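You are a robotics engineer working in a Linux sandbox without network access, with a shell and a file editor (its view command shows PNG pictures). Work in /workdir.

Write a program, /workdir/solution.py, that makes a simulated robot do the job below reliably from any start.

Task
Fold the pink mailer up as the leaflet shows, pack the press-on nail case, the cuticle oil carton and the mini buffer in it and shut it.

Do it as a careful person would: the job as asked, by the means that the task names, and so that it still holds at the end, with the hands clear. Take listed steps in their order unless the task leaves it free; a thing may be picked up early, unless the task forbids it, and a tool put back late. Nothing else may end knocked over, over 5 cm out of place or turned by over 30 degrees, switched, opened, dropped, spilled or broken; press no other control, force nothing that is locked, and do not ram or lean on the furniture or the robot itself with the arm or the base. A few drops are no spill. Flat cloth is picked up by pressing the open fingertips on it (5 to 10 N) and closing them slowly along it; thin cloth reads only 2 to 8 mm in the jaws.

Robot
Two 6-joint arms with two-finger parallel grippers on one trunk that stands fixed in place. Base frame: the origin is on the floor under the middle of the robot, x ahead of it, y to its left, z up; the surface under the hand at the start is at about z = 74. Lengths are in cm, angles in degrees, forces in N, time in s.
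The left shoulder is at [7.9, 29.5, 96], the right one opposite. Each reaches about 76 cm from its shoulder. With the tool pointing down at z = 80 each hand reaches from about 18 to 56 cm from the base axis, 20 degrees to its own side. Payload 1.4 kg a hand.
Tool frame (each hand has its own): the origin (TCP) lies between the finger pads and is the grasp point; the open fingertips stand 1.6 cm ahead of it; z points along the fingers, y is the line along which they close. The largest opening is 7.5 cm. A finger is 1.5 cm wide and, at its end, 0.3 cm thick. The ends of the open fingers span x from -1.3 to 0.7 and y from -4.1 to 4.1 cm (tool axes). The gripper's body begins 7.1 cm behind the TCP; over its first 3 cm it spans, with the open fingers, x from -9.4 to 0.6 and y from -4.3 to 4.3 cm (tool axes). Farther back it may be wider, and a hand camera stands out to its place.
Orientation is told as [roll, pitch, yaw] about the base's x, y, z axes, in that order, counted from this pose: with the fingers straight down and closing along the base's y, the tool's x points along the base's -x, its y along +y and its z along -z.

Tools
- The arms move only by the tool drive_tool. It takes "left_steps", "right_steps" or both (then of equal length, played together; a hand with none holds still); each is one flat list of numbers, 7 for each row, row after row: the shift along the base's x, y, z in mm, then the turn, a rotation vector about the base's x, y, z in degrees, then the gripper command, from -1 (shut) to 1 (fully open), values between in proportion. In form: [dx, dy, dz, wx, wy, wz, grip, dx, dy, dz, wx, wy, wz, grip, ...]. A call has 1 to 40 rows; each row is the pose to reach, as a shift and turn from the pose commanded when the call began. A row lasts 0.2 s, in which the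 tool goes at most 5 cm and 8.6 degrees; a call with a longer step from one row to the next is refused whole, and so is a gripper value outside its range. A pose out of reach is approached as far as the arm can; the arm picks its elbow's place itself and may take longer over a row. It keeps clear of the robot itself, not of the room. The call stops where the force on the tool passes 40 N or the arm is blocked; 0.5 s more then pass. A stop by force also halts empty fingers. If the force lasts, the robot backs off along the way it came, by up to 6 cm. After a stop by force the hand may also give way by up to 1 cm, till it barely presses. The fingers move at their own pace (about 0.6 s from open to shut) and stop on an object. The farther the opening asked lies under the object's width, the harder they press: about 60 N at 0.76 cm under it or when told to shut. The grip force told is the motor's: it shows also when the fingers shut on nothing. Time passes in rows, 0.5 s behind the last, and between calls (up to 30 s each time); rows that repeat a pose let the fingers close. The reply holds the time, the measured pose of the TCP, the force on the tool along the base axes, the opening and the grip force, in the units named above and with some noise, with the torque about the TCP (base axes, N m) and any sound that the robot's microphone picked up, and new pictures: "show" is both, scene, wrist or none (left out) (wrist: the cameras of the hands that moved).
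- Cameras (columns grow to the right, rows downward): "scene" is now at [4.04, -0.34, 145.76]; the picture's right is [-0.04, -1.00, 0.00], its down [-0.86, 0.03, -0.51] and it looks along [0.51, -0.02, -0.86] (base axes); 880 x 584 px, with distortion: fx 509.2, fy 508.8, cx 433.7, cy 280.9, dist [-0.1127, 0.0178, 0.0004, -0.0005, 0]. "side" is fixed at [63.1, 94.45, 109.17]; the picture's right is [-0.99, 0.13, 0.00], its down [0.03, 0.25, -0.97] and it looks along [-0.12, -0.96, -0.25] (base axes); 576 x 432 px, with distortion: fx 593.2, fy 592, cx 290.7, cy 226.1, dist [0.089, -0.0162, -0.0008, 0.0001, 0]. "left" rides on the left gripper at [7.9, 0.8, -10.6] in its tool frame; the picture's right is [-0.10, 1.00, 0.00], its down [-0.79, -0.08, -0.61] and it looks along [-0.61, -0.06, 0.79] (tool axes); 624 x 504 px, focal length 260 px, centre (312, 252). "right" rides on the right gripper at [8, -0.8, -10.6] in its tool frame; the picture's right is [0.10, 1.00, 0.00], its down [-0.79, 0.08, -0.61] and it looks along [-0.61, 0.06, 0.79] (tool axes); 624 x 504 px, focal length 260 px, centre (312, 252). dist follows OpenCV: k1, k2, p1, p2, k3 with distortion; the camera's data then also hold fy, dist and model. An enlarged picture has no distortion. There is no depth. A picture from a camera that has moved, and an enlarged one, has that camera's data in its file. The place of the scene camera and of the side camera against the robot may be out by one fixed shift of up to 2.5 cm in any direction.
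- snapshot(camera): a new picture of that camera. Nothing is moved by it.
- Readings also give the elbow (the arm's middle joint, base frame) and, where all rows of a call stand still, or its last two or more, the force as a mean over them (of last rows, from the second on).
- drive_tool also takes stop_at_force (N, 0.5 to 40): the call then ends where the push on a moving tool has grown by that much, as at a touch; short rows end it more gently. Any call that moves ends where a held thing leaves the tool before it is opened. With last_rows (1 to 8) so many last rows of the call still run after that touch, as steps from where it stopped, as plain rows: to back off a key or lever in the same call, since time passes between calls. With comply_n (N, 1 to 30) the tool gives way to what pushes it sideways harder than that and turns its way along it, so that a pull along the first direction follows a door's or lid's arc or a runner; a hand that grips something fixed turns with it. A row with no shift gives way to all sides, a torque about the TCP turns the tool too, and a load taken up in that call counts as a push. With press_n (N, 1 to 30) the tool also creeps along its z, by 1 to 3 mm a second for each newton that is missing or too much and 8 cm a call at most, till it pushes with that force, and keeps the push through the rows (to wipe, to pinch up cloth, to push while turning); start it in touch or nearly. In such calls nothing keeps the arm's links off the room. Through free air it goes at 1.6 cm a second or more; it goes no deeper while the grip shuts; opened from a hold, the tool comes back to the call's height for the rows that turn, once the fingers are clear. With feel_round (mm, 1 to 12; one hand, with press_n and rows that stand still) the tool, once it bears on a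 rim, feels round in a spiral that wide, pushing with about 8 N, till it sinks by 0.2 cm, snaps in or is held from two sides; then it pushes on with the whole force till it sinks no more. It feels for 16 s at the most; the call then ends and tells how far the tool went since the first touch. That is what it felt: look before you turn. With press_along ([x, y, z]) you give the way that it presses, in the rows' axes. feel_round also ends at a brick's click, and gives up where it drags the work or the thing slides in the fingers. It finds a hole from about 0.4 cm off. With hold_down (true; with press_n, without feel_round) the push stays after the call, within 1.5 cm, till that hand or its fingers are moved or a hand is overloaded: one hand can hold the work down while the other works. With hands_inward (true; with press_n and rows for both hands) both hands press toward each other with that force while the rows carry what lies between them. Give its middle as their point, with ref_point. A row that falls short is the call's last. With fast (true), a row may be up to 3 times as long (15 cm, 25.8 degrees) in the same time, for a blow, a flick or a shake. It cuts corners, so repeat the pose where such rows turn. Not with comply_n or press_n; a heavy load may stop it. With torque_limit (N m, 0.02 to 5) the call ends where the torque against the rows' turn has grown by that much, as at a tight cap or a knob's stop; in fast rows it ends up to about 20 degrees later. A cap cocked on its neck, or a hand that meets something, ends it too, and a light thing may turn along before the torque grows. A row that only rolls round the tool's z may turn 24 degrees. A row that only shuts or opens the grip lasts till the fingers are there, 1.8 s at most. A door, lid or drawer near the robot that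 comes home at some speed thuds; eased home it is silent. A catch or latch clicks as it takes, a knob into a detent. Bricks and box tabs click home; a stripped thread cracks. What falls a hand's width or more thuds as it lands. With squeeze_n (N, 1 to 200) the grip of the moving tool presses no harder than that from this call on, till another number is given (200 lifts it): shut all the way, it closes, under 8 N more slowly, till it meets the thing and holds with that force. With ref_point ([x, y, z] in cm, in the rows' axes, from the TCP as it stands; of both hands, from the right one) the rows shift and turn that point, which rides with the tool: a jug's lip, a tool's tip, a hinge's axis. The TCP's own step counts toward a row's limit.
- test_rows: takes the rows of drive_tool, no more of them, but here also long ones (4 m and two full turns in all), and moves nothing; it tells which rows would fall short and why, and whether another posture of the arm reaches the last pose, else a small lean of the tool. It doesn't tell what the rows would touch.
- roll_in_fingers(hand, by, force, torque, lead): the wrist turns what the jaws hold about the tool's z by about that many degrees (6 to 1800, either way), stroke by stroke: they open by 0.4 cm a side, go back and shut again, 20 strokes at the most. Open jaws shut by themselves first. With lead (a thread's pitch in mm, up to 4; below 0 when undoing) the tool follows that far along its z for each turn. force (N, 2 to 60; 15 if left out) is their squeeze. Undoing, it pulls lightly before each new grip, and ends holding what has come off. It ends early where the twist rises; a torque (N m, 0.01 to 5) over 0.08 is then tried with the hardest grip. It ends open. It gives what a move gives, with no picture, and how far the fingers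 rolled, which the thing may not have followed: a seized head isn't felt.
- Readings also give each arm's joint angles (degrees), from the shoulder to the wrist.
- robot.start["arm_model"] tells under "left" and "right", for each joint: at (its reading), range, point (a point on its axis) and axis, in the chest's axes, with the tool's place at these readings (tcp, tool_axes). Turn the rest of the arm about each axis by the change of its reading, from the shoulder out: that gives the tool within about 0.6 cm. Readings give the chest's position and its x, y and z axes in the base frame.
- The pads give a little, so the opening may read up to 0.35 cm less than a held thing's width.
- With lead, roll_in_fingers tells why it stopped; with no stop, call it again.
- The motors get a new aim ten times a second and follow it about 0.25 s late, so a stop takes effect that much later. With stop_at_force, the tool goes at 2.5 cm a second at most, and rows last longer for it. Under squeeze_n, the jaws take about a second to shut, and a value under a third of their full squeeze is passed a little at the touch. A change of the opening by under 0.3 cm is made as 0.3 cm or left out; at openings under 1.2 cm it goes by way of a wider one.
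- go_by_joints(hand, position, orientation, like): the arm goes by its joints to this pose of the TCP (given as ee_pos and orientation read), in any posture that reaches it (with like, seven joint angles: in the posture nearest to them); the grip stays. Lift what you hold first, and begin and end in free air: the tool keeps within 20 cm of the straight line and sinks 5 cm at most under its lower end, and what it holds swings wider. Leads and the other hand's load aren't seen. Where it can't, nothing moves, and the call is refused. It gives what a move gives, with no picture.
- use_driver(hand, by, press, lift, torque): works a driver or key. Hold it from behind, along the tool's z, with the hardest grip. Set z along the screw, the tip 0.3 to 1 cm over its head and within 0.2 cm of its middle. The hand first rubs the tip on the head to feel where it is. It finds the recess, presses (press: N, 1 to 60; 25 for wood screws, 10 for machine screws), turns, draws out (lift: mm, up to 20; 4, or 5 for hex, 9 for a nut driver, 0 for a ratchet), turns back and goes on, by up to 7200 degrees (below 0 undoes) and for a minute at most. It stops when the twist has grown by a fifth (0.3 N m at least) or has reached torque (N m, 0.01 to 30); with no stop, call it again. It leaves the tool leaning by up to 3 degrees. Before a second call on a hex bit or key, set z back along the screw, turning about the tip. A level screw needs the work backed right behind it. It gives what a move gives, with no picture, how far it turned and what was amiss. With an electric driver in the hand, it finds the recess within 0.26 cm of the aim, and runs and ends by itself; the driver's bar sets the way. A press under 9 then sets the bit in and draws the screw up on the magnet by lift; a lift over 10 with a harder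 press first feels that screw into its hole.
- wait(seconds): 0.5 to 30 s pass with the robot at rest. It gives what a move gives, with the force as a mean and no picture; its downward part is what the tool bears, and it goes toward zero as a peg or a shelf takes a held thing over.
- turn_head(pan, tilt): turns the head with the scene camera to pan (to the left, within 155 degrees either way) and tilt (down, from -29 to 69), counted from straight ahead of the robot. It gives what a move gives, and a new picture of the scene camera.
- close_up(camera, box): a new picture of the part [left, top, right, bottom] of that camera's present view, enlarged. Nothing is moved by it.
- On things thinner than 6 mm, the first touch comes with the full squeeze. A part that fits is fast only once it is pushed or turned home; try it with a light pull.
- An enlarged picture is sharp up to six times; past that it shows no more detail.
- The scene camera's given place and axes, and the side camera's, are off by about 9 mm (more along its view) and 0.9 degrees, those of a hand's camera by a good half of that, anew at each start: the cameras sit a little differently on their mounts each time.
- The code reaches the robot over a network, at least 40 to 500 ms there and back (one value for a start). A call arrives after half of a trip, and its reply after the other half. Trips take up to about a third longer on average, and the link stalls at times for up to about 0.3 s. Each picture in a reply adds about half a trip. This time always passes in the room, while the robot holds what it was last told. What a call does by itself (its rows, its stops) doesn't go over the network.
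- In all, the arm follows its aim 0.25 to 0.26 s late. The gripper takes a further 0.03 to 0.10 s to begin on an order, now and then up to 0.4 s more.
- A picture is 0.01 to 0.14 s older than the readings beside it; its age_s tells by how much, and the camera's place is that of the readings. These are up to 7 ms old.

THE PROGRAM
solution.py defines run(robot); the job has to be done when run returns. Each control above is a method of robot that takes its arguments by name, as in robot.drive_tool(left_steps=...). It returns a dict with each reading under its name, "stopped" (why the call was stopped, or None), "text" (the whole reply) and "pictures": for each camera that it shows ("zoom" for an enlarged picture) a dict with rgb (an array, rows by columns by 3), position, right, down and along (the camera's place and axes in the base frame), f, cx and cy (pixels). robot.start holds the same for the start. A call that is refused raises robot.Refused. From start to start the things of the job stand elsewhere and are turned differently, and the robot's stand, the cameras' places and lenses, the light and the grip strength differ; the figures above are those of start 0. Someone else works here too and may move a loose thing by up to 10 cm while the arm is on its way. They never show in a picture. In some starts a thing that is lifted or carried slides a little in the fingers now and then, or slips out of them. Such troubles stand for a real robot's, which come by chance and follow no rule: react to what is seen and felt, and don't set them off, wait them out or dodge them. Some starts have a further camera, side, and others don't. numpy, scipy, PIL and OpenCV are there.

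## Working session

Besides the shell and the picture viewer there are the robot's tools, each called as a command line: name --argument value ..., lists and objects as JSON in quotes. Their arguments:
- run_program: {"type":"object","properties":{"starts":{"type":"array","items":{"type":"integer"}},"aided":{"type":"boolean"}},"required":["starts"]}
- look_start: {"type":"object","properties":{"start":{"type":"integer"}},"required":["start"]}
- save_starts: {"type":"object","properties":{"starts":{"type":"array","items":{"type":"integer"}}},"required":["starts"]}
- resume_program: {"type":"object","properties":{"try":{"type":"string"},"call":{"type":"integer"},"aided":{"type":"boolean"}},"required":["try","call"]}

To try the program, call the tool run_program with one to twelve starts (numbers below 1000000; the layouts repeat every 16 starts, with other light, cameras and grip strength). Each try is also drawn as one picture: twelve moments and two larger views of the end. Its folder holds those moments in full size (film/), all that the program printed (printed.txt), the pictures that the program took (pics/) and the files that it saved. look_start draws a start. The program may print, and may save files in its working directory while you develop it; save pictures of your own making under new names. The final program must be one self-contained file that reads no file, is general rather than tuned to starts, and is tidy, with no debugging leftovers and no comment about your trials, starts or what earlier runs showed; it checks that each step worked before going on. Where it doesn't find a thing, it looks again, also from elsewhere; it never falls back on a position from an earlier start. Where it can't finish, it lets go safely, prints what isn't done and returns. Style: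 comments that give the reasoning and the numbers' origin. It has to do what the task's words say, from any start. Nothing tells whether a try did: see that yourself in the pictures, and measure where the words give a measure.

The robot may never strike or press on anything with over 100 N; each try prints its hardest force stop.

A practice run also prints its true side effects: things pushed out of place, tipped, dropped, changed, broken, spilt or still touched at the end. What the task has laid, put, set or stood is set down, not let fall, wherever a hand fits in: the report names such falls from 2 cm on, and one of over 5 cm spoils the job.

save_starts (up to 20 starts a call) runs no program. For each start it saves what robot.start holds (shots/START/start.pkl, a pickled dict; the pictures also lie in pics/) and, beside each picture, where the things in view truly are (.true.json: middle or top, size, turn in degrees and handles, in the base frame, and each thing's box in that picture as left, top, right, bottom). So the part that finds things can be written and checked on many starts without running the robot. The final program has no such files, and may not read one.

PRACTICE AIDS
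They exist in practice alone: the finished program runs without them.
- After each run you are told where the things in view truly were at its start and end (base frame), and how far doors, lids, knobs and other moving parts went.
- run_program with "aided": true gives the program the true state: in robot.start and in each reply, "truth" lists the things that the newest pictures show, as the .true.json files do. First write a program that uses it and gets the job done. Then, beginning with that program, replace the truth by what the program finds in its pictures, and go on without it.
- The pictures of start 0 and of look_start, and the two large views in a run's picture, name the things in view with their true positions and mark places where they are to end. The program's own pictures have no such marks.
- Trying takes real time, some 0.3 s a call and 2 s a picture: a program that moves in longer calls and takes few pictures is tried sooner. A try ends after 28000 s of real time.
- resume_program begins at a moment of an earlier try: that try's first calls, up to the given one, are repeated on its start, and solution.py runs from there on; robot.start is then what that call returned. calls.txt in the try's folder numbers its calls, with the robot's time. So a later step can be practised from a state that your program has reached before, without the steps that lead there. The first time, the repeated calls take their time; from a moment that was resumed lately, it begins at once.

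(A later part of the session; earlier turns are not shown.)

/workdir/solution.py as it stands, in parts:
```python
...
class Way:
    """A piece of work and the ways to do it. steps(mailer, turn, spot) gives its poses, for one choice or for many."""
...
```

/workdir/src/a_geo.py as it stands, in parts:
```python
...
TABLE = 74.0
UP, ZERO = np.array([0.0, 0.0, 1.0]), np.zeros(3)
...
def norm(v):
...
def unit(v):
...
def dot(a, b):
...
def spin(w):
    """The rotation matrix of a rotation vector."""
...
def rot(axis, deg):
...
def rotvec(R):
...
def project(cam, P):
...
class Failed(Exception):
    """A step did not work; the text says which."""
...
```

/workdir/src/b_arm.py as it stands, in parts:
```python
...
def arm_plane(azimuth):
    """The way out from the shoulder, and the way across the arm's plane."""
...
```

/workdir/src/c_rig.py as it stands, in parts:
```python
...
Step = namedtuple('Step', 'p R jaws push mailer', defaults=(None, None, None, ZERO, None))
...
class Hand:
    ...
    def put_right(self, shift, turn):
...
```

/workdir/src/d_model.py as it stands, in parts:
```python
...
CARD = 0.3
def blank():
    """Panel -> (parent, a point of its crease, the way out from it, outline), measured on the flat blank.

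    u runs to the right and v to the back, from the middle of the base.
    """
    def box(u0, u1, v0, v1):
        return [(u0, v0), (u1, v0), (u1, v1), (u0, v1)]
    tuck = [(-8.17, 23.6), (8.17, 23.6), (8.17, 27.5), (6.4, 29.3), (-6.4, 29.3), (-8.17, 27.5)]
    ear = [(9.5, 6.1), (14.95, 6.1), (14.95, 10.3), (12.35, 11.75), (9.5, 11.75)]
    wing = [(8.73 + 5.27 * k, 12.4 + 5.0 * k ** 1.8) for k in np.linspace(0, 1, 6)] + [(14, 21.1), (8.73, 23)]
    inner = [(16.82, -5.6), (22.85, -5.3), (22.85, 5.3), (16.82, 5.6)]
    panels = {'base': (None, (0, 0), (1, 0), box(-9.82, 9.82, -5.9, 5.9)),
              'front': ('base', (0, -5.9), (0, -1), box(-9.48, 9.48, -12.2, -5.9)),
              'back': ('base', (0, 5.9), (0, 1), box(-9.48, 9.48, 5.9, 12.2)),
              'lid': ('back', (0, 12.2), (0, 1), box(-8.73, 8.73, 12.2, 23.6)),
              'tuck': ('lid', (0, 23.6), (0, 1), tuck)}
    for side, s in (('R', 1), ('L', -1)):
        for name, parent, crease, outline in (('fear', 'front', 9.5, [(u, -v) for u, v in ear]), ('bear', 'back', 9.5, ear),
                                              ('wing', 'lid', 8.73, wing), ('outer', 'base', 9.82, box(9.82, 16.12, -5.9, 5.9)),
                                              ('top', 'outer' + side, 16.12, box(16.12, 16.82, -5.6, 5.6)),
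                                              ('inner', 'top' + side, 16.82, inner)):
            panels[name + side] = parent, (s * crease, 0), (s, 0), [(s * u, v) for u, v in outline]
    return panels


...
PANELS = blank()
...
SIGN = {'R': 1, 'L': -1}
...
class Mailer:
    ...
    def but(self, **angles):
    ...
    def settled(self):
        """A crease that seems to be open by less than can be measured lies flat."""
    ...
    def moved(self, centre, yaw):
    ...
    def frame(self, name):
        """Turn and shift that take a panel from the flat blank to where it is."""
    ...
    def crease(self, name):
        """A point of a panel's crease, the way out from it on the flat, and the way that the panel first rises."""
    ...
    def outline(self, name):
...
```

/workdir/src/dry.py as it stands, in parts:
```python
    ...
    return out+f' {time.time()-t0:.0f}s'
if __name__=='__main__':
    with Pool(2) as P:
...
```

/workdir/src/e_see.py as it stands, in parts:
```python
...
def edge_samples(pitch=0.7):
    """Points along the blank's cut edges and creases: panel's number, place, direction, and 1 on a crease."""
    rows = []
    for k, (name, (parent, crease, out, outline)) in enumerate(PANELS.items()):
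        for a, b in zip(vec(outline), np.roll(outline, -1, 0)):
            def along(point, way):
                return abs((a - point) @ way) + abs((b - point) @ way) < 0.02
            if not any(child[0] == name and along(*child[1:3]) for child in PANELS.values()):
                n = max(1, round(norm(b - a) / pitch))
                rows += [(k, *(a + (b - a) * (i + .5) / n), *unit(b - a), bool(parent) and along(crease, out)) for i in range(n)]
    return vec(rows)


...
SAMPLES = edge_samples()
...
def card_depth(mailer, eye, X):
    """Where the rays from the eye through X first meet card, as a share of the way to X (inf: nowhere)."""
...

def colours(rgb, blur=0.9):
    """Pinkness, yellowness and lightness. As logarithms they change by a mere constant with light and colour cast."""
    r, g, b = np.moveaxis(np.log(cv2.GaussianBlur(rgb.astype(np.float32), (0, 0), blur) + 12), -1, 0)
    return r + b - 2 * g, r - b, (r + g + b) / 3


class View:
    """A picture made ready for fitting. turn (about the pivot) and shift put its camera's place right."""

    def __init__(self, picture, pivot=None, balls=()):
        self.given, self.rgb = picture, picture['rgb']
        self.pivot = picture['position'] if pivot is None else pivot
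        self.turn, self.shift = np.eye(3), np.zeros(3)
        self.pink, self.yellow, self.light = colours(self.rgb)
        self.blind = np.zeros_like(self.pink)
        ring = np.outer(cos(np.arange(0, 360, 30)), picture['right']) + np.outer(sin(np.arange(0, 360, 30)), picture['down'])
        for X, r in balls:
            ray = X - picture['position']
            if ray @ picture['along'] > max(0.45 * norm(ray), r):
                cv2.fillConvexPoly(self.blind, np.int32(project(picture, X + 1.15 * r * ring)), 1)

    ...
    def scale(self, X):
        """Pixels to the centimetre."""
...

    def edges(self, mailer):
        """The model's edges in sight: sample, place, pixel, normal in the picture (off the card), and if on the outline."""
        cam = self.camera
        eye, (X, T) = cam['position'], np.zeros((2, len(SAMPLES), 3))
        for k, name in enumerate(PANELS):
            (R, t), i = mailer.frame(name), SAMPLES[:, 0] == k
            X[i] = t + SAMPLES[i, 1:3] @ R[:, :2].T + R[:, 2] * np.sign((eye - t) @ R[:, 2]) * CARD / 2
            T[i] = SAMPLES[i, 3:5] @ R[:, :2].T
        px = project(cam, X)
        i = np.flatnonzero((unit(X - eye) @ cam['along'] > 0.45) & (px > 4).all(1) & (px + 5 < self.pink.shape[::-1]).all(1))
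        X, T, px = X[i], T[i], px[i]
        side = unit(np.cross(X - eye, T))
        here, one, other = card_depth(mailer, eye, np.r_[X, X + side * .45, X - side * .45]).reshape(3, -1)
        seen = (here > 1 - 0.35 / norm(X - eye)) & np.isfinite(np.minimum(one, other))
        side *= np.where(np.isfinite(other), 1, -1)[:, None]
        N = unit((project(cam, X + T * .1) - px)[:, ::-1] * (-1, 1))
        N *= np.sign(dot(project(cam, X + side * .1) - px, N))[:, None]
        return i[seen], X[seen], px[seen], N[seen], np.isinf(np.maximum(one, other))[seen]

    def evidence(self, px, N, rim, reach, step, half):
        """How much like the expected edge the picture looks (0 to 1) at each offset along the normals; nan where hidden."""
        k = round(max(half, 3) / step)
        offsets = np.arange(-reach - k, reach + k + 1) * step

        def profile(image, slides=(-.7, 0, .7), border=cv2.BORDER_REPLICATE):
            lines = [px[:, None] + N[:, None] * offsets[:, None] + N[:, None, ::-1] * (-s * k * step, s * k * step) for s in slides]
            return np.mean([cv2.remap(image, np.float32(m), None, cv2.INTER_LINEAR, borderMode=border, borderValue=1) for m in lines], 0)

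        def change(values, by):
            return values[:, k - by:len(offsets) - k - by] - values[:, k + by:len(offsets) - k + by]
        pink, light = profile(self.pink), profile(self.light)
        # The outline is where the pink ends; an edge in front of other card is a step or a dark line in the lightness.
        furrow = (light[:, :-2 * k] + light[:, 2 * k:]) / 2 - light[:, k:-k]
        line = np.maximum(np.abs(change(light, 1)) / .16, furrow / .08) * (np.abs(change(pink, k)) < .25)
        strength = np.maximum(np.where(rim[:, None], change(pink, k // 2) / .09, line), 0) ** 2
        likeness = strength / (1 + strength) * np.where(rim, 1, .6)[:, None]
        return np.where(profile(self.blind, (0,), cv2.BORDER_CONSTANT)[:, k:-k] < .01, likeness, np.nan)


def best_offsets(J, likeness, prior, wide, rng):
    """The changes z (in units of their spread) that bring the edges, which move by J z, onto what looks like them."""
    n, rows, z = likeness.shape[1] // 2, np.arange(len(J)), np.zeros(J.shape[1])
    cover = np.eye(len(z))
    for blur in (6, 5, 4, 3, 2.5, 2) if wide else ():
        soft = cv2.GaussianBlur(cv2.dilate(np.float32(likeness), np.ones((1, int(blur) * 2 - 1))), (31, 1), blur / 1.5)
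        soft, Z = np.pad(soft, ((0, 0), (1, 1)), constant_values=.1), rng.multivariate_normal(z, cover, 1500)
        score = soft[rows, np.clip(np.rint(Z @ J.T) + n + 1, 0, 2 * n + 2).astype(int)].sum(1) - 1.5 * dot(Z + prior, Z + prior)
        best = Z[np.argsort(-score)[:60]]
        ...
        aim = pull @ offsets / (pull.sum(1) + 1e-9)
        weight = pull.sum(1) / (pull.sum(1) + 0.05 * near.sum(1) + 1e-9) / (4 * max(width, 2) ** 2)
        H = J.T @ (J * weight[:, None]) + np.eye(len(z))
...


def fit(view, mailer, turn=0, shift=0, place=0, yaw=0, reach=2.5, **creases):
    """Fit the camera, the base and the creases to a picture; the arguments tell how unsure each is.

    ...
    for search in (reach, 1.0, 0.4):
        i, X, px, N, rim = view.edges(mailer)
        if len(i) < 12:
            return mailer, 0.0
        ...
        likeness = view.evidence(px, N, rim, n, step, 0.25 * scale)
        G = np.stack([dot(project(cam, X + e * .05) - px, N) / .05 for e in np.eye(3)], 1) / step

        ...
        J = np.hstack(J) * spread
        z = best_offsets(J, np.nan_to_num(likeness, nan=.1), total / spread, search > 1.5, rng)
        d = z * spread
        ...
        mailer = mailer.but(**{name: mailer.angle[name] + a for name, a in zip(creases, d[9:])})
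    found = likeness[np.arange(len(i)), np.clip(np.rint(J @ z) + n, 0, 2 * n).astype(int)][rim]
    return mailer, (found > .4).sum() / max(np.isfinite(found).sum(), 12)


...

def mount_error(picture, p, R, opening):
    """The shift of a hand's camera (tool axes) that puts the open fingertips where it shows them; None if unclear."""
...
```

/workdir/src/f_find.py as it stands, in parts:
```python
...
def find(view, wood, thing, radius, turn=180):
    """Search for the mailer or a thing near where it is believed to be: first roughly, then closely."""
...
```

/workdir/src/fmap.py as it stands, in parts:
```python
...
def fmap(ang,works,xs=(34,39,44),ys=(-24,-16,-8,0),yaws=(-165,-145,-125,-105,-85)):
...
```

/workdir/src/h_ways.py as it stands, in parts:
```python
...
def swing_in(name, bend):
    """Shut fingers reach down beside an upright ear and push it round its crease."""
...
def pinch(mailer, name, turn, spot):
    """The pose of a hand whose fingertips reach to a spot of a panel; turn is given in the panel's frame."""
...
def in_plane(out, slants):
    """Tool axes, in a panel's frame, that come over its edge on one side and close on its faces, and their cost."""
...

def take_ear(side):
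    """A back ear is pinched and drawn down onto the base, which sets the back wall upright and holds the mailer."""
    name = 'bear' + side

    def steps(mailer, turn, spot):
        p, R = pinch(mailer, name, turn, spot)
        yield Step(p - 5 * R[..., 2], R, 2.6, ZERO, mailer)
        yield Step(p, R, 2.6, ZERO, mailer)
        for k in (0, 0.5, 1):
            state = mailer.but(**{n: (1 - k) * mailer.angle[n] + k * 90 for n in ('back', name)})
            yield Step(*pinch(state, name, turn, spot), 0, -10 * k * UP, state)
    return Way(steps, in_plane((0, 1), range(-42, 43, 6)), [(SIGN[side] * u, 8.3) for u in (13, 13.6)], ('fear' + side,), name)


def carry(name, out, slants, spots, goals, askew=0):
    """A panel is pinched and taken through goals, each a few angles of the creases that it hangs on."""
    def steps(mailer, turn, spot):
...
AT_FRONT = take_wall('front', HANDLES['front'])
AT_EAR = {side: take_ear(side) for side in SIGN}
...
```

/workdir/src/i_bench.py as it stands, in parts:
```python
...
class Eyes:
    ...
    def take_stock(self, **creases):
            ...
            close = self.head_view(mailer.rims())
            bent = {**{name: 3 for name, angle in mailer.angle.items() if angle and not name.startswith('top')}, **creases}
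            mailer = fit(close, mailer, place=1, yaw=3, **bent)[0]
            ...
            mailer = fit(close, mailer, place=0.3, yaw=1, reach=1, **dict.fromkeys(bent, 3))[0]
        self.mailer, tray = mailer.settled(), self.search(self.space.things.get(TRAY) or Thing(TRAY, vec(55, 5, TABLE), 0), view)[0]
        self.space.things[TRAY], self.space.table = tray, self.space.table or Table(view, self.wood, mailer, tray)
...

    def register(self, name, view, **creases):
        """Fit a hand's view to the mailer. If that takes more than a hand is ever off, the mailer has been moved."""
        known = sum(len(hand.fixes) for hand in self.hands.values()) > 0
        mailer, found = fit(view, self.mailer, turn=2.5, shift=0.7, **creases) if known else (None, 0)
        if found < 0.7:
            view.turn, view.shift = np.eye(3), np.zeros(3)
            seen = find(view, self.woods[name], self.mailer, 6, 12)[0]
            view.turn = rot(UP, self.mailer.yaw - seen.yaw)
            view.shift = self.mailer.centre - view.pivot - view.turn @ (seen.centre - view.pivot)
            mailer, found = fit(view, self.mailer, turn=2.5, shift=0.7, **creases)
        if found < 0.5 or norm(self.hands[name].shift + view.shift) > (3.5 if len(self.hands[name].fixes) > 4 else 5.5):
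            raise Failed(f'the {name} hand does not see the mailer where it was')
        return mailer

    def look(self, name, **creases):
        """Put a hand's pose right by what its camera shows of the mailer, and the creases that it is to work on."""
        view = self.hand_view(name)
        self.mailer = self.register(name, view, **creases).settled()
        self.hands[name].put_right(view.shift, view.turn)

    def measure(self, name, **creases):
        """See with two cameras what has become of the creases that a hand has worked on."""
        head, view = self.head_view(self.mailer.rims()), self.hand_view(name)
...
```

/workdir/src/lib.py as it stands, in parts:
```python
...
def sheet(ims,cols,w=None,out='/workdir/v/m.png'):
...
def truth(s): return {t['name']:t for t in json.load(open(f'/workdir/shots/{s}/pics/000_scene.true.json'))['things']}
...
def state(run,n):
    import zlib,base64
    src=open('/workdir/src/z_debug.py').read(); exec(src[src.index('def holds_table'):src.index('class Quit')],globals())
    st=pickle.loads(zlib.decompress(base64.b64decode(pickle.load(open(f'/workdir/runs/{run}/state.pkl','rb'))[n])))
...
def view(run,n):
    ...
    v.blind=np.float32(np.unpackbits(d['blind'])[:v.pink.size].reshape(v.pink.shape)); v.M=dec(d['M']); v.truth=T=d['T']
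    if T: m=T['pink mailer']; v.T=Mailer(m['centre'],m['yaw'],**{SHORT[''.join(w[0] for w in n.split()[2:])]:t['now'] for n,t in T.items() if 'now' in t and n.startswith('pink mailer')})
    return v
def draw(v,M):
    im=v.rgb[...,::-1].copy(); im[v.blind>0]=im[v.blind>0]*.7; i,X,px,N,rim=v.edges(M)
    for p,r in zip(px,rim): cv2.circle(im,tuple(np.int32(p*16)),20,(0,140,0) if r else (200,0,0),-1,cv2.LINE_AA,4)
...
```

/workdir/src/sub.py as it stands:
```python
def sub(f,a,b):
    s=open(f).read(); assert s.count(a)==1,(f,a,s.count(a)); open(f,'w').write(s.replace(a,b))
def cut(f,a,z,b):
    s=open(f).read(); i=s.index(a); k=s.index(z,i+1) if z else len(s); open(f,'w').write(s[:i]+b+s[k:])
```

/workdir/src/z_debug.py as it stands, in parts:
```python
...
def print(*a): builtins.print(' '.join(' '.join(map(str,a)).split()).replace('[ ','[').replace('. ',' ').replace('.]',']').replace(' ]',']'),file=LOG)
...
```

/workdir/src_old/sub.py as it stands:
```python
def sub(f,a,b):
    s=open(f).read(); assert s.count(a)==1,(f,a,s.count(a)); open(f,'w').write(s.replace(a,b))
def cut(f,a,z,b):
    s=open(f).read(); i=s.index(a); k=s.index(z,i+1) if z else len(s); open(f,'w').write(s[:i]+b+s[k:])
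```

View /workdir/v/m.png

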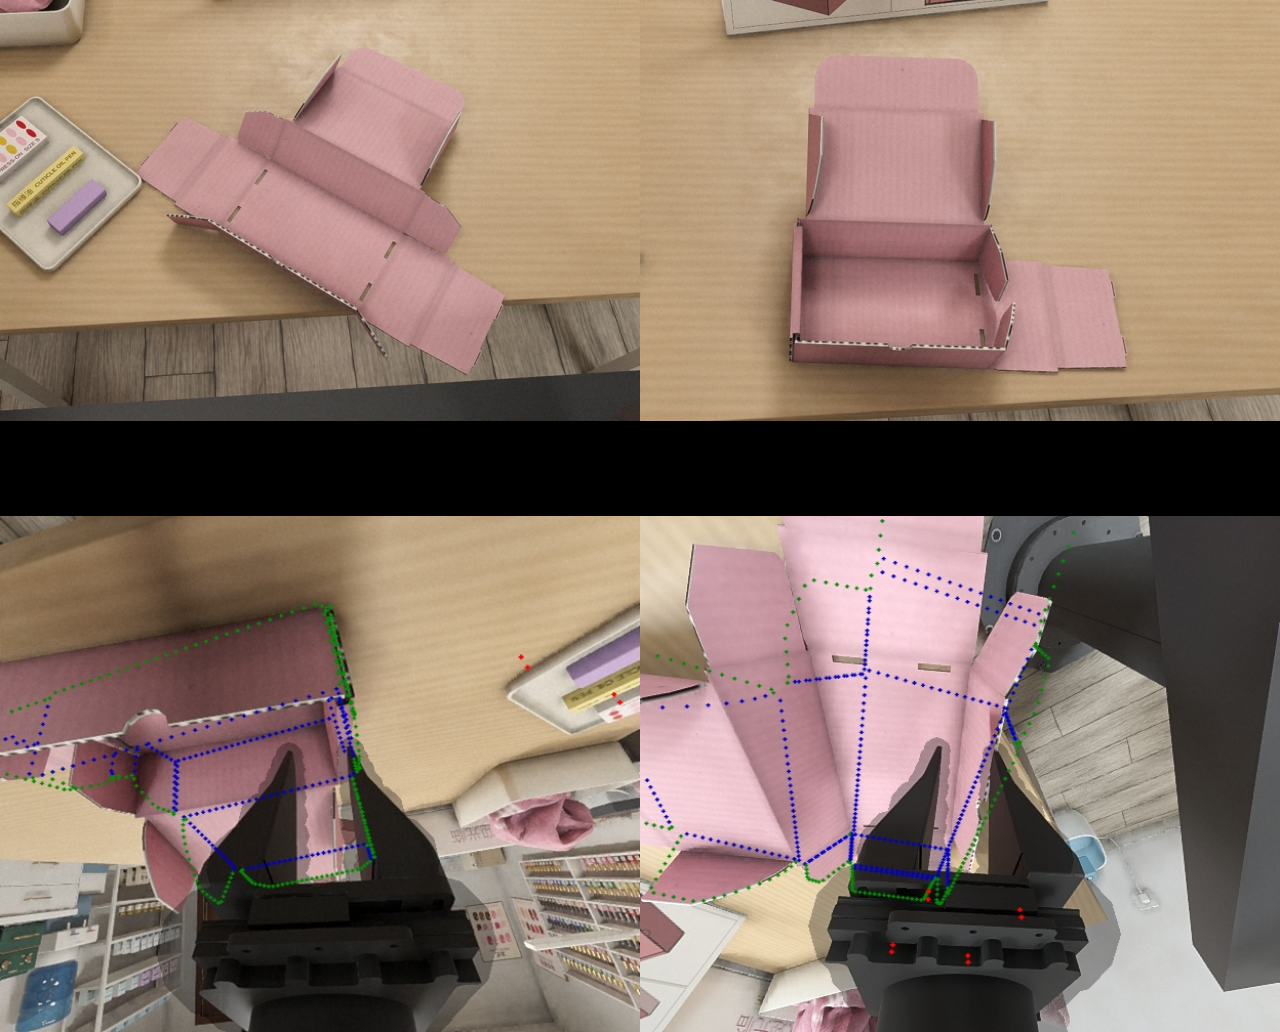

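```bash
cd /workdir/src; export OMP_NUM_THREADS=1; python3 - <<'E'
from sub import *
cut('e_see.py','def colours','class View','''def colours(rgb, blur=0.9):
    """Pinkness, yellowness and lightness. As logarithms they change by a mere constant with light and colour cast."""
    r, g, b = np.moveaxis(np.log(cv2.GaussianBlur(rgb.astype(np.float32), (0, 0), blur) + 12), -1, 0)
    return r + b - 2 * g, r - b, (r + g + b) / 3


# The model's edges as a camera sees them: number of the sample, place, pixel, normal in the picture (off the card),
# whether it is on the outline, how wide its cut face looks in cm, and its share where several lie on one spot.
Edges = namedtuple('Edges', 'i X px N rim cut share')


''')
cut('e_see.py','    def edges(self','def best_offsets','''    def edges(self, mailer):
        cam = self.camera
        eye, (X, T, out) = cam['position'], np.zeros((3, len(SAMPLES), 3))
        for k, name in enumerate(PANELS):
            (R, t), i = mailer.frame(name), SAMPLES[:, 0] == k
            X[i] = t + SAMPLES[i, 1:3] @ R[:, :2].T + R[:, 2] * np.sign((eye - t) @ R[:, 2]) * CARD / 2
            T[i], out[i] = SAMPLES[i, 3:5] @ R[:, :2].T, SAMPLES[i, 5:7] @ R[:, :2].T
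        px = project(cam, X)
        i = np.flatnonzero((unit(X - eye) @ cam['along'] > 0.45) & (px > 4).all(1) & (px + 5 < self.pink.shape[::-1]).all(1))
        X, T, px, cut = X[i], T[i], px[i], CARD * dot(out[i], unit(eye - X[i])).clip(0)
        side = unit(np.cross(X - eye, T))
        here, one, other = card_depth(mailer, eye, np.r_[X, X + side * .45, X - side * .45]).reshape(3, -1)
        seen = (here > 1 - 0.35 / norm(X - eye)) & (np.isfinite(np.minimum(one, other)) | (cut > 0.2))
        side *= np.where(np.isinf(one) == np.isinf(other), np.sign(dot(side, out[i]) + 1e-9), np.where(np.isinf(one), 1, -1))[:, None]
        N = unit((project(cam, X + T * .1) - px)[:, ::-1] * (-1, 1))
        N *= np.sign(dot(project(cam, X + side * .1) - px, N))[:, None]
        rays = unit(X - eye)[seen]
        crowd = np.maximum(1 - np.sqrt(np.abs(2 - 2 * rays @ rays.T)) * norm(X - eye)[seen] / 0.5, 0).sum(0)
        return Edges(*(a[seen] for a in (i, X, px, N, np.isinf(one) != np.isinf(other), cut)), 1 / crowd)

    def evidence(self, edges, reach):
        """How much like each edge the picture looks (0 to 1; nan: hidden) up to reach cm beside it, and the pixels to a step."""
        scale, (px, N, cut) = self.scale(edges.X), (a[:, None] for a in (edges.px, edges.N, edges.cut))
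        step = max(0.6, 0.06 * scale)
        n, k = int(reach * scale / step) + 1, round(max(0.27 * scale, 3) / step)
        offsets = np.arange(-n - k, n + k + 1)[:, None] * step

        def profile(image, by=0.0, slides=(-.7, 0, .7), border=cv2.BORDER_REPLICATE):
            lines = [px + N * (offsets + by) + N[..., ::-1] * (-s * k * step, s * k * step) for s in slides]
            return np.mean([cv2.remap(image, np.float32(m), None, cv2.INTER_LINEAR, borderMode=border, borderValue=1) for m in lines], 0)

        def change(values, by):
            return values[:, k - by:len(offsets) - k - by] - values[:, k + by:len(offsets) - k + by]

        def likeness(strength):
            return strength.clip(0) ** 2 / (1 + strength ** 2)
        pink, light, red = profile(self.pink), profile(self.light), profile(self.red, cut[..., None] * scale / 2)
        # The outline is where the pink ends; an edge in front of other card is a step or a dark line in the lightness.
        furrow = (light[:, :-2 * k] + light[:, 2 * k:]) / 2 - light[:, k:-k]
        line = np.maximum(np.abs(change(light, 1)) / .16, furrow / .08) * (np.abs(change(pink, k)) < .25)
        border = np.where(edges.rim[:, None], likeness(change(pink, k // 2) / .09), 0.6 * likeness(line))
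        # A cut face is white and black, and so less red than card or wood on either side.
        band, trust = likeness((np.minimum(red[:, :-2 * k], red[:, 2 * k:]) - red[:, k:-k]) / np.where(edges.rim[:, None], .03, .05)), np.clip(cut * scale - 1, 0, 1)
        both = border + trust * np.where(edges.rim[:, None], .3, .8) * (band - border)
        return np.where(profile(self.blind, 0, (0,), cv2.BORDER_CONSTANT)[:, k:-k] < .01, both, np.nan), step


''')
sub('e_see.py',"        self.blind = np.zeros_like(self.pink)\n","        self.red, self.blind = (self.pink + self.yellow) / 2, np.zeros_like(self.pink)\n")
sub('e_see.py','''panel's number, place, direction, and 1 on a crease."""''','''panel's number, place, direction, and the way that a cut faces."""''')
sub('e_see.py','''                n = max(1, round(norm(b - a) / pitch))
                rows += [(k, *(a + (b - a) * (i + .5) / n), *unit(b - a), bool(parent) and along(crease, out)) for i in range(n)]''','''                n, facing = max(1, round(norm(b - a) / pitch)), unit(b - a)[::-1] * (-1, 1)
                facing *= 0 if parent and along(crease, out) else np.sign((a - np.mean(outline, 0)) @ facing)
                rows += [(k, *(a + (b - a) * (i + .5) / n), *unit(b - a), *facing) for i in range(n)]''')
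cut('e_see.py','        i, X, px, N, rim = view.edges(mailer)\n        if len(i) < 12','        G = np.stack','''        i, X, px, N, rim, _, share = edges = view.edges(mailer)
        if len(i) < 12:
            return mailer, 0.0
        cam, (likeness, step) = view.camera, view.evidence(edges, search)
''')
sub('e_see.py',"np.nan_to_num(likeness, nan=.1), total / spread","np.nan_to_num(likeness, nan=.1), share, total / spread")
sub('e_see.py',"def best_offsets(J, likeness, prior","def best_offsets(J, likeness, share, prior")
sub('e_see.py',".astype(int)].sum(1) - 1.5",".astype(int)] @ share - 1.5")
sub('e_see.py',"weight = pull.sum(1) /","weight = share * pull.sum(1) /")
cut('e_see.py',"    found = likeness[np.arange","def mount_error",'''    n = likeness.shape[1] // 2
    found = likeness[np.arange(len(i)), np.clip(np.rint(J @ z) + n, 0, 2 * n).astype(int)][rim]
    return mailer, share[rim] @ (found > .4) / max(share[rim] @ np.isfinite(found), 10)


def agreement(view, mailer):
    """Each edge sample that the picture bears out, within 0.15 cm, counts for the model; each other one against it."""
    edges = view.edges(mailer)
    if not len(edges.i):
        return 0.0
    return np.nansum(edges.share * (view.evidence(edges, 0.15)[0].max(1) - np.where(edges.rim | (edges.cut > 0.15), .4, .2)))


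def scan(views, mailer, name, spread):
    """Try a crease at every angle that it may have, for a bend that failed leaves it far from the expected one."""
    def bent(angle):
        # The two creases of a side wall's narrow top bend alike.
        return mailer.but(**{name: angle, name.replace('inner', 'top'): angle})
    low, high = {'lid': (-90, 92), 'win': (-15, 125), 'tuc': (-15, 125), 'fea': (-45, 110), 'bea': (-45, 110)}.get(name[:3], (0, 100))
    angles = np.unique(np.clip(mailer.angle[name] + 4 * np.arange(-spread, spread + 1), low, high))
    return bent(max(angles, key=lambda a: sum(agreement(view, bent(a)) for view in views) - 0.5 * abs(a - mailer.angle[name]) / spread))


def refine(views, mailer, **creases):
    """Measure the given creases, and all others that are off the table, for these shift when the mailer is handled."""
    spreads = {name: creases.get(name, 5) for name in PANELS
               if not name.startswith('top') and (name in creases or mailer.outline(name)[:, 2].max() > TABLE + 0.7)}
    for name in [*creases, *spreads]:
        mailer = scan(views, mailer, name, spreads[name])
    return mailer, dict.fromkeys(spreads, 2.5)


''')
cut('i_bench.py',"            bent = {**{name: 3 for","        self.mailer, tray = mailer.settled()",'''            mailer, spreads = refine([close], fit(close, mailer, place=1, yaw=3, **creases)[0], **creases)
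            mailer = fit(close, mailer, place=0.3, yaw=1, reach=1, **spreads)[0]
''')
cut('i_bench.py',"        mailer = self.register(name, view, **creases)\n        for crease","        self.hands[name].put_right(view.shift, view.turn)\n\n\nclass",'''        mailer, spreads = refine([head, view], self.register(name, view, **creases), **creases)
        self.mailer = fit(view, mailer, turn=1, shift=0.3, reach=1, **spreads)[0].settled()
''')
for f in ('lib.py','z_debug.py'): sub(f,'i,X,px,N,rim=v','i,X,px,N,rim,*_=v')
E
cat > ev.py <<'E'
from lib import *
import glob
from multiprocessing import Pool
from collections import defaultdict
def head(f):
    v=view('',f)
    if 'dist' in v.given or not v.truth or v.truth['pink mailer']['tilt']>2 or max(map(abs,v.T.angle.values()))<20: return []
    T=v.T; T=fit(v,T,place=1.5,yaw=1)[0]; rng=np.random.default_rng(len(f)+int(f[-9:-5])); up=[n for n in PANELS if n[:3]!='top' and T.outline(n)[:,2].max()>TABLE+.7]
    M=T.moved(T.centre[:2]+rng.normal(size=2)*.6,T.yaw+rng.normal()*2).but(**{n:T.angle[n]+rng.normal()*(5 if n in('back','lid') or n[:3] in('out','inn') else 9) for n in up})
    M,sp=refine([v],fit(v,M,place=1,yaw=3)[0]); M=fit(v,M,place=.3,yaw=1,reach=1,**sp)[0]
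    return [(n[:4],M.angle[n]-T.angle[n]+(M.angle['top'+n[-1]]-T.angle['top'+n[-1]] if n[:3]=='inn' else 0),f[14:]) for n in up]+[('pos*10',10*norm(M.centre-T.centre),f[14:]),('yaw',M.yaw-T.yaw,f[14:])]
def hand(f):
    v=view('',f)
    if not v.truth or v.truth['pink mailer']['tilt']>2: return []
    T=v.T.moved(v.M.centre,v.M.yaw); q=fit(v,T,turn=2.5,shift=1)[1]; t0,s0=v.turn,v.shift
    if q<.6: return [('reffail',q,f[14:])]
    rng=np.random.default_rng(len(f)+int(f[-9:-5])); up=[n for n in PANELS if n[:3]!='top' and T.outline(n)[:,2].max()>TABLE+.7]
    v.turn,v.shift=spin(rng.normal(size=3)*2)@t0,s0+rng.normal(size=3)*.6; M=T.but(**{n:T.angle[n]+rng.normal()*3 for n in up})
    M,q2=LOCATE(v,M)
    return [('shift*10',10*norm(v.shift-s0),f[14:]),('turn',norm(rotvec(v.turn@t0.T)),f[14:]),('miss%',100-100*q2,f[14:])]
def LOCATE(v,M): return fit(v,M,turn=2.5,shift=.7)
if __name__=='__main__':
    F=sorted(sum([glob.glob(f'/workdir/runs/{r}/view*{"h" if sys.argv[1]=="head" else "[lr]"}.pkl') for r in sys.argv[2:]],[]))
    with Pool(2) as P: R=sum(P.map(globals()[sys.argv[1]],F),[])
    G=defaultdict(list)
    for n,e,f in R: G[n].append((abs(e),e,f))
    for n,l in G.items(): a=np.array([x[0] for x in l]); print(n,len(l),'bias %.1f'%np.median([x[1] for x in l]),np.percentile(a,(50,90)).round(1),*[f'{e:.0f}@{f.replace("_start",":").replace("/view",":")[:-4]}' for _,e,f in sorted(l)[::-1][:3]])
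E
time python3 ev.py head '109_start[29]' '103*';  time python3 ev.py hand '109_start[029]'
```

```text
wing 98 bias 1.3 [ 1.9 12.5] 23@109:2:0432h 19@109:2:0235h -19@109:2:0081h
pos*10 54 bias 0.2 [0.2 0.7] 1@109:9:0204h 1@109:2:0567h 1@109:2:0526h
yaw 54 bias 0.0 [0.  0.2] 0@109:9:0221h -0@109:2:0235h 0@103:2:0216h
back 33 bias 0.2 [3.  5.8] -9@109:2:0146h -8@109:2:0250h -8@109:2:0432h
lid 33 bias -0.8 [2.9 8.1] 19@109:9:0204h -10@109:2:0396h 9@109:2:0250h
tuck 33 bias -2.7 [ 5.4 14.6] 20@109:2:0146h -20@109:2:0284h 18@109:2:0396h
bear 66 bias -0.8 [3.5 8.9] 14@109:2:0146h 14@109:2:0396h -12@109:9:0221h
fron 25 bias 0.5 [0.6 2.6] -5@103:3:0241h 3@109:9:0221h 3@109:2:0250h
fear 49 bias 1.0 [1.9 8.8] 18@109:2:0396h -16@109:2:0432h 15@109:2:0187h
oute 5 bias 2.0 [2.  5.7] 6@109:2:0567h 6@109:2:0526h 2@109:2:0515h
inne 6 bias 1.4 [3.  4.2] 4@109:2:0567h 4@109:2:0515h 4@109:2:0526h
shift*10 89 bias 2.7 [2.7 7.6] 13@109:2:0188l 13@109:9:0205l 11@109:2:0286l
turn 89 bias 0.9 [0.9 2.6] 5@109:2:0397l 5@109:2:0337l 4@109:2:0311r
miss% 89 bias 14.1 [14.1 33. ] 52@109:2:0286l 46@109:9:0172l 45@109:9:0240r
real	0m25.444s
user	0m45.407s
sys	0m0.981s

real	0m5.640s
user	0m10.262s
sys	0m0.367s
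```

```bash
cd /workdir/src; export OMP_NUM_THREADS=1; python3 - <<'E'
from sub import *
cut('e_see.py','def refine','def mount_error','''def doubts(mailer, spread, **creases):
    """How unsure the creases are: some by name, and all others that are off the table, for these shift when it is handled."""
    raised = [name for name in PANELS if not name.startswith('top') and mailer.outline(name)[:, 2].max() > TABLE + 0.7]
    return {**dict.fromkeys(raised, spread), **creases}


def refine(views, mailer, **creases):
    for name, spread in doubts(mailer, 6, **creases).items():
        if name in creases or name not in ('back', 'lid'):
            mailer = scan(views, mailer, name, spread)
    return mailer


''')
sub('ev.py',"M,sp=refine([v],fit(v,M,place=1,yaw=3)[0]); M=fit(v,M,place=.3,yaw=1,reach=1,**sp)[0]","M=refine([v],fit(v,M,place=1,yaw=3,**doubts(M,6))[0]); M=fit(v,M,place=.3,yaw=1,reach=1,**doubts(M,4))[0]")
sub('ev.py',"fit(v,M,turn=2.5,shift=.7)","fit(v,M,turn=2.5,shift=.7,**doubts(M,3))")
E
time python3 ev.py head '109_start[29]' '103*';  time python3 ev.py hand '109_start[029]'
```

```text
wing 98 bias 1.3 [1.6 8.1] 22@109:2:0432h 19@109:2:0235h -15@103:3:0095h
pos*10 54 bias 0.2 [0.2 0.7] 1@109:2:0187h 1@109:9:0249h 1@109:9:0238h
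yaw 54 bias 0.0 [0.  0.1] 0@103:2:0216h -0@109:2:0235h 0@109:9:0221h
back 33 bias 2.8 [2.9 4.5] 7@109:2:0432h -6@109:2:0396h 5@109:9:0238h
lid 33 bias -2.4 [3.2 6.8] 21@109:2:0515h -7@103:3:0241h 7@109:2:0432h
tuck 33 bias -0.7 [ 5.4 13.3] 21@109:2:0515h 19@109:2:0504h 18@109:2:0396h
bear 66 bias -1.8 [3.  6.9] 14@109:2:0396h -12@109:2:0356h 11@109:2:0235h
fron 25 bias 0.4 [0.6 2.5] -12@109:2:0187h -5@103:3:0241h -3@109:2:0261h
fear 49 bias 1.1 [ 3.1 13.2] 26@109:2:0187h -17@109:2:0413h -17@109:2:0515h
oute 5 bias -0.1 [0.1 0.3] -0@109:2:0567h 0@109:2:0492h -0@109:2:0526h
inne 6 bias -1.8 [1.8 7.7] -12@109:2:0492h 3@109:2:0567h -2@109:2:0526h
shift*10 89 bias 2.1 [2.1 5.4] 15@109:2:0188l 12@109:9:0205l 12@109:9:0207l
turn 89 bias 0.6 [0.6 1.5] 4@109:2:0188l 3@109:2:0211l 3@109:9:0205l
miss% 89 bias 8.3 [ 8.3 18.8] 48@109:2:0286l 29@109:9:0240r 24@109:2:0528l
real	0m23.029s
user	0m41.260s
sys	0m0.963s

real	0m5.555s
user	0m10.074s
sys	0m0.391s
```

```bash
cd /workdir/src; export OMP_NUM_THREADS=1; cat > t2.py <<'E'
from lib import *
ims=[]
for r,n in (('109_start2',413),('109_start2',515)):
    v=view(r,n); T=fit(v,v.T,place=1.5,yaw=1)[0]; e=v.edges(T); a,b=np.int32(e.px.min(0)-10),np.int32(e.px.max(0)+10)
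    im=cv2.resize(v.rgb[a[1]:b[1],a[0]:b[0],::-1],None,fx=1.6,fy=1.6,interpolation=2)
    for p,rim in zip(e.px,e.rim): cv2.circle(im,tuple(np.int32(((p-a+.5)*1.6-.5)*16)),20,(0,140,0) if rim else (200,0,0),-1,cv2.LINE_AA,4)
    ims.append(im)
sheet(ims,2,760)
E
python3 t2.py
```

```text
(no output)
```

View /workdir/v/m.png

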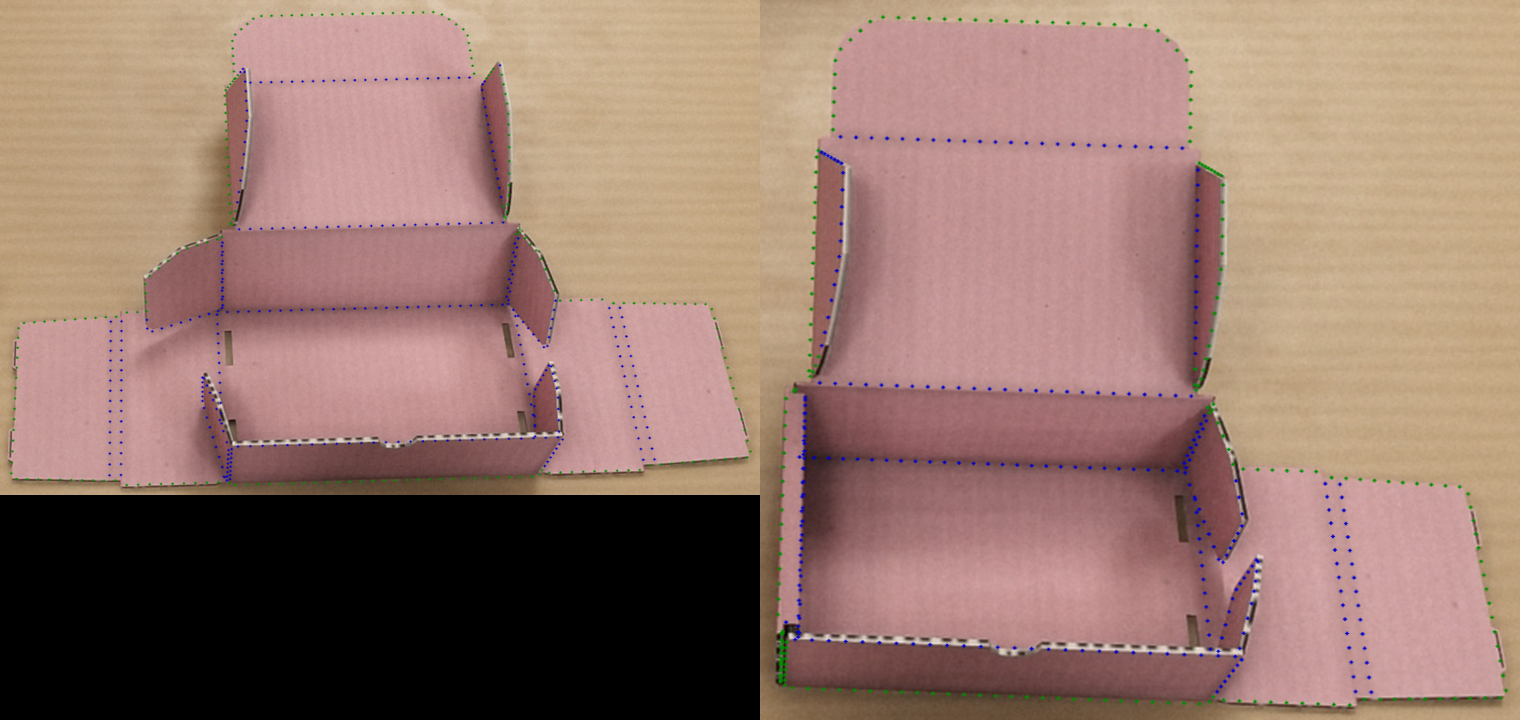

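```bash
cd /workdir/src; export OMP_NUM_THREADS=1; grep -E "^3(4[4-9]|5[0-2]) " ../runs/109_start2/trace.txt; grep -E "^3[3-4]. PLAN" ../runs/109_start2/log.txt; python3 - <<'E'
from sub import *
cut('e_see.py','def agreement','def mount_error','''def agreement(view, mailer, within=0.15):
    """Each edge sample that the picture bears out, within so many cm, counts for the model; each other one against it."""
    edges = view.edges(mailer)
    if not len(edges.i):
        return 0.0
    return np.nansum(edges.share * (view.evidence(edges, within)[0].max(1) - np.where(edges.rim | (edges.cut > 0.15), .4, .2)))


def scan(views, mailer, **creases):
    """Try one or two creases at all angles that they may have, for a bend that failed leaves them far from the expected ones."""
    def angles(name):
        low, high = {'lid': (-90, 92), 'win': (-15, 125), 'tuc': (-15, 125), 'fea': (-45, 115), 'bea': (-45, 115)}.get(name[:3], (0, 96))
        return np.unique(np.clip(mailer.angle[name] + np.arange(-4 * creases[name], 4 * creases[name] + 1, 4 * len(creases)), low, high))

    def merit(state):
        return (sum(agreement(view, state, 0.15 * len(creases) ** 2) for view in views)
                - sum(abs(state.angle[name] - mailer.angle[name]) / spread for name, spread in creases.items()))
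    # The two creases of a side wall's narrow top bend alike.
    return max((mailer.but(**{twin: a for name, a in zip(creases, choice) for twin in (name, name.replace('inner', 'top'))})
                for choice in product(*map(angles, creases))), key=merit)


def doubts(mailer, spread, **creases):
    """How unsure the creases are: some by name, and all others that are bent, for these shift when the mailer is handled."""
    return {**{name: spread for name, angle in mailer.angle.items() if angle and not name.startswith('top')}, **creases}


def refine(views, mailer, **creases):
    """Scan the creases: first those in doubt that hang on each other together, then each by itself."""
    for pair in (('back', 'lid'), ('lid', 'tuck'), ('outerL', 'innerL'), ('outerR', 'innerR')):
        if all(name in creases for name in pair):
            mailer = scan(views, mailer, **{name: creases[name] for name in pair})
            mailer = fit(views[-1], mailer, reach=1, **dict.fromkeys(pair, 5))[0]
    for name, spread in doubts(mailer, 6, **creases).items():
        if name in creases or name not in ('back', 'lid'):
            mailer = scan(views, mailer, **{name: spread})
    return mailer


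''')
sub('d_model.py',"(8.17, 27.5), (6.4, 29.3), (-6.4, 29.3), (-8.17, 27.5)]","(8.17, 27.3), (7.5, 28.65), (6.1, 29.3), (-6.1, 29.3), (-7.5, 28.65), (-8.17, 27.3)]")
cut('i_bench.py',"            mailer, spreads = refine([close]","        self.mailer, tray = mailer.settled()",'''            mailer = refine([close], fit(close, mailer, place=1, yaw=3, **doubts(mailer, 5, **creases))[0], **creases)
            mailer = fit(close, mailer, place=0.3, yaw=1, reach=1, **doubts(mailer, 3))[0]
''')
cut('i_bench.py','    def register(self','    def look(self','''    def register(self, name, view, **creases):
        """Fit a hand's view to the mailer. If that takes more than a hand is ever off, the mailer has been moved."""
        def guesses():
            yield np.eye(3), ZERO, 1
            seen = find(view, self.woods[name], self.mailer, 6, 12)[0]
            turn = rot(UP, self.mailer.yaw - seen.yaw)
            yield turn, self.mailer.centre - view.pivot - turn @ (seen.centre - view.pivot), 1
            for shift in (ZERO, *1.5 * arm_plane(np.arange(0, 360, 90))[0]):
                yield np.eye(3), shift, 1.4
        fits, hand = [], self.hands[name]
        for view.turn, view.shift, doubt in guesses():
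            mailer, found = fit(view, self.mailer, turn=2.5 * doubt, shift=0.7 * doubt, reach=2.5 * doubt, **doubts(self.mailer, 2.5, **creases))
            fits.append((agreement(view, mailer), found, mailer, view.turn, view.shift))
            view.turn, view.shift = np.eye(3), ZERO
            if found > (0.8 if len(hand.fixes) else 0.9):
                break
        _, found, mailer, view.turn, view.shift = max(fits, key=lambda result: result[0])
        if found < 0.5 or norm(hand.shift + view.shift) > (3.5 if len(hand.fixes) > 4 else 5.5):
            raise Failed(f'the {name} hand does not see the mailer where it was')
        return mailer

''')
sub('i_bench.py','''        mailer, spreads = refine([head, view], self.register(name, view, **creases), **creases)
        self.mailer = fit(view, mailer, turn=1, shift=0.3, reach=1, **spreads)[0].settled()''','''        mailer = refine([head, view], self.register(name, view, **creases), **creases)
        self.mailer = fit(view, mailer, turn=1, shift=0.3, reach=1, **doubts(mailer, 2.5))[0].settled()''')
cut('h_ways.py','def take_ear','def carry','''def take_ear(side):
    """A back ear is pinched and set upright together with its wall, which also holds the mailer."""
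    name = 'bear' + side

    def steps(mailer, turn, spot):
        mailer = mailer.but(**{name: mailer.angle[name] + 4})
        p, R = pinch(mailer, name, turn, spot)
        yield Step(p - 5 * R[..., 2], R, 2.6, ZERO, mailer)
        yield Step(p, R, 2.6, ZERO, mailer)
        for k in (0, 0.5, 1):
            state = mailer.but(back=(1 - k) * mailer.angle['back'] + k * 90)
            yield Step(*pinch(state, name, turn, spot), 0, -10 * k * UP, state)
    return Way(steps, in_plane((0, 1), range(-42, 43, 6)), [(SIGN[side] * u, 8.3) for u in (12.4, 13, 13.6)], ('fear' + side,), name)


''')
E
cat > t2.py <<'E'
from fmap import *
B=dict(wingR=93,wingL=93,front=80,back=56,lid=-62)
for e,h,a in (('fearR',[AT_FRONT],dict(fearR=-25,fearL=-25)),('bearL',[],dict(fearR=92,fearL=92,back=90)),('bearR',[],dict(fearR=92,fearL=92,back=90))):
    print(e); fmap({**B,**a},[({},[swing_in(e,170)],h)],xs=(33,38,43),ys=(-20,-12,-4),yaws=(-125,-105,-85))
for s in 'RL':
  for a in (0,92): print('hold',s,a); fmap({**B,'fearR':92,'fearL':92,'bear'+s:a},[({},[AT_EAR[s]],[])],xs=(33,38,43),ys=(-20,-12,-4),yaws=(-125,-105,-85))
E
python3 t2.py | grep -v "^x"
```

```text
344 r tip[13.5 9.8 1.5] lag[-0 0.2 0.1] [0 -0 -0] push[0 0 0] F[-1 -1 2] o0.0
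345 r tip[13.9 8.6 2.1] lag[0.2 -0 0.5] [-0 -0 -1] push[-0 -0 0] F[1 7 -3] o0.0
346 r tip[13.8 7 3.2] lag[0.2 0.3 0.2] [0 -0 -1] push[-0 -2 3] F[0 8 -3] o0.0
347 r tip[13.3 5.9 4.4] lag[-0.1 -0 0] [0 -0 0] push[-1 -1 3] F[4 8 -4] o0.0
348 r tip[12.2 5.1 5.1] lag[-0.1 -0.2 0] [-0 -0 1] push[-2 -1 3] F[5 8 -3] o0.0
349 r tip[10.5 5.4 5.6] lag[0.1 -1 -0.1] [-2 -0 1] push[-3 -0 2] F[3 7 -2] o0.0
350 r tip[9.5 5.6 5.4] lag[-0.6 -1.3 0.1] [-3 1 1] push[-3 -0 1] F[7 8 -1] o0.0
351 r tip[7.9 6.1 5.4] lag[-0.2 -1.4 -0] [-3 0 1] push[-5 0 -1] F[8 -5 4] o0.0
352 r tip[7.2 7.9 5] lag[-1.2 -2.2 -0.4] [-4 1 2] push[-5 0 -3] F[11 -4 6] o0.0
331 PLAN swing_in 2.5 r [14 9.4] z[-0.1 -0.1 -1] x[-1 0 0.1] | l [-4 -8.6] z[0.5 -0.1 -0.9] x[-0.9 -0 -0.5]
fearR
 -125   .   .   . |   .   .   . |   .   .   . 
 -105   .   .   . |   .   .   . |   .   .   . 
  -85   .   .   . |   .   .   . |   .   .   . 
bearL
 -125 r19 l19 l19 | r19 l19 l19 | r17 r14 l19 
 -105 r19 r19 r18 | r19 r19 r14 | r19 r14 l17 
  -85 r19 r19 r19 | r19 r19 r14 | r19 r19 r07 
bearR
 -125 r00 r00 l11 | r07 r03 l14 | r07 r07 l08 
 -105 r17 r07 l14 | r18 r07 l07 | r19 r07 r07 
  -85 r19 r19 r12 | r19 r19 r15 | r19 r19 r14 
hold R 0
 -125 r15   .   . | r25 r22 r17 | r21 r25 r25 
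 -105 r04 r24 r25 |   . r10 r25 |   .   . r10 
  -85   .   .   . |   .   .   . |   .   .   . 
hold R 92
 -125   .   .   . | r06 r13 r16 | r18 r18 r18 
 -105   .   .   . | r05 r09 r13 | r18 r18 r18 
  -85   .   .   . | r18 r18 r18 | r18 r18 r18 
hold L 0
 -125 r02 r04   . |   .   .   . |   .   .   . 
 -105   .   .   . |   .   .   . |   .   .   . 
  -85 l25 l25 l25 | l11 l25 l13 |   .   .   . 
hold L 92
 -125 r18 r18 l18 | r18 r18 r16 | r18 r16   . 
 -105 r05 r06 r08 | r18 r18 l18 | r18 r16 l05 
  -85   .   .   . | r13 r16 l18 | r18 r16 l16 
```

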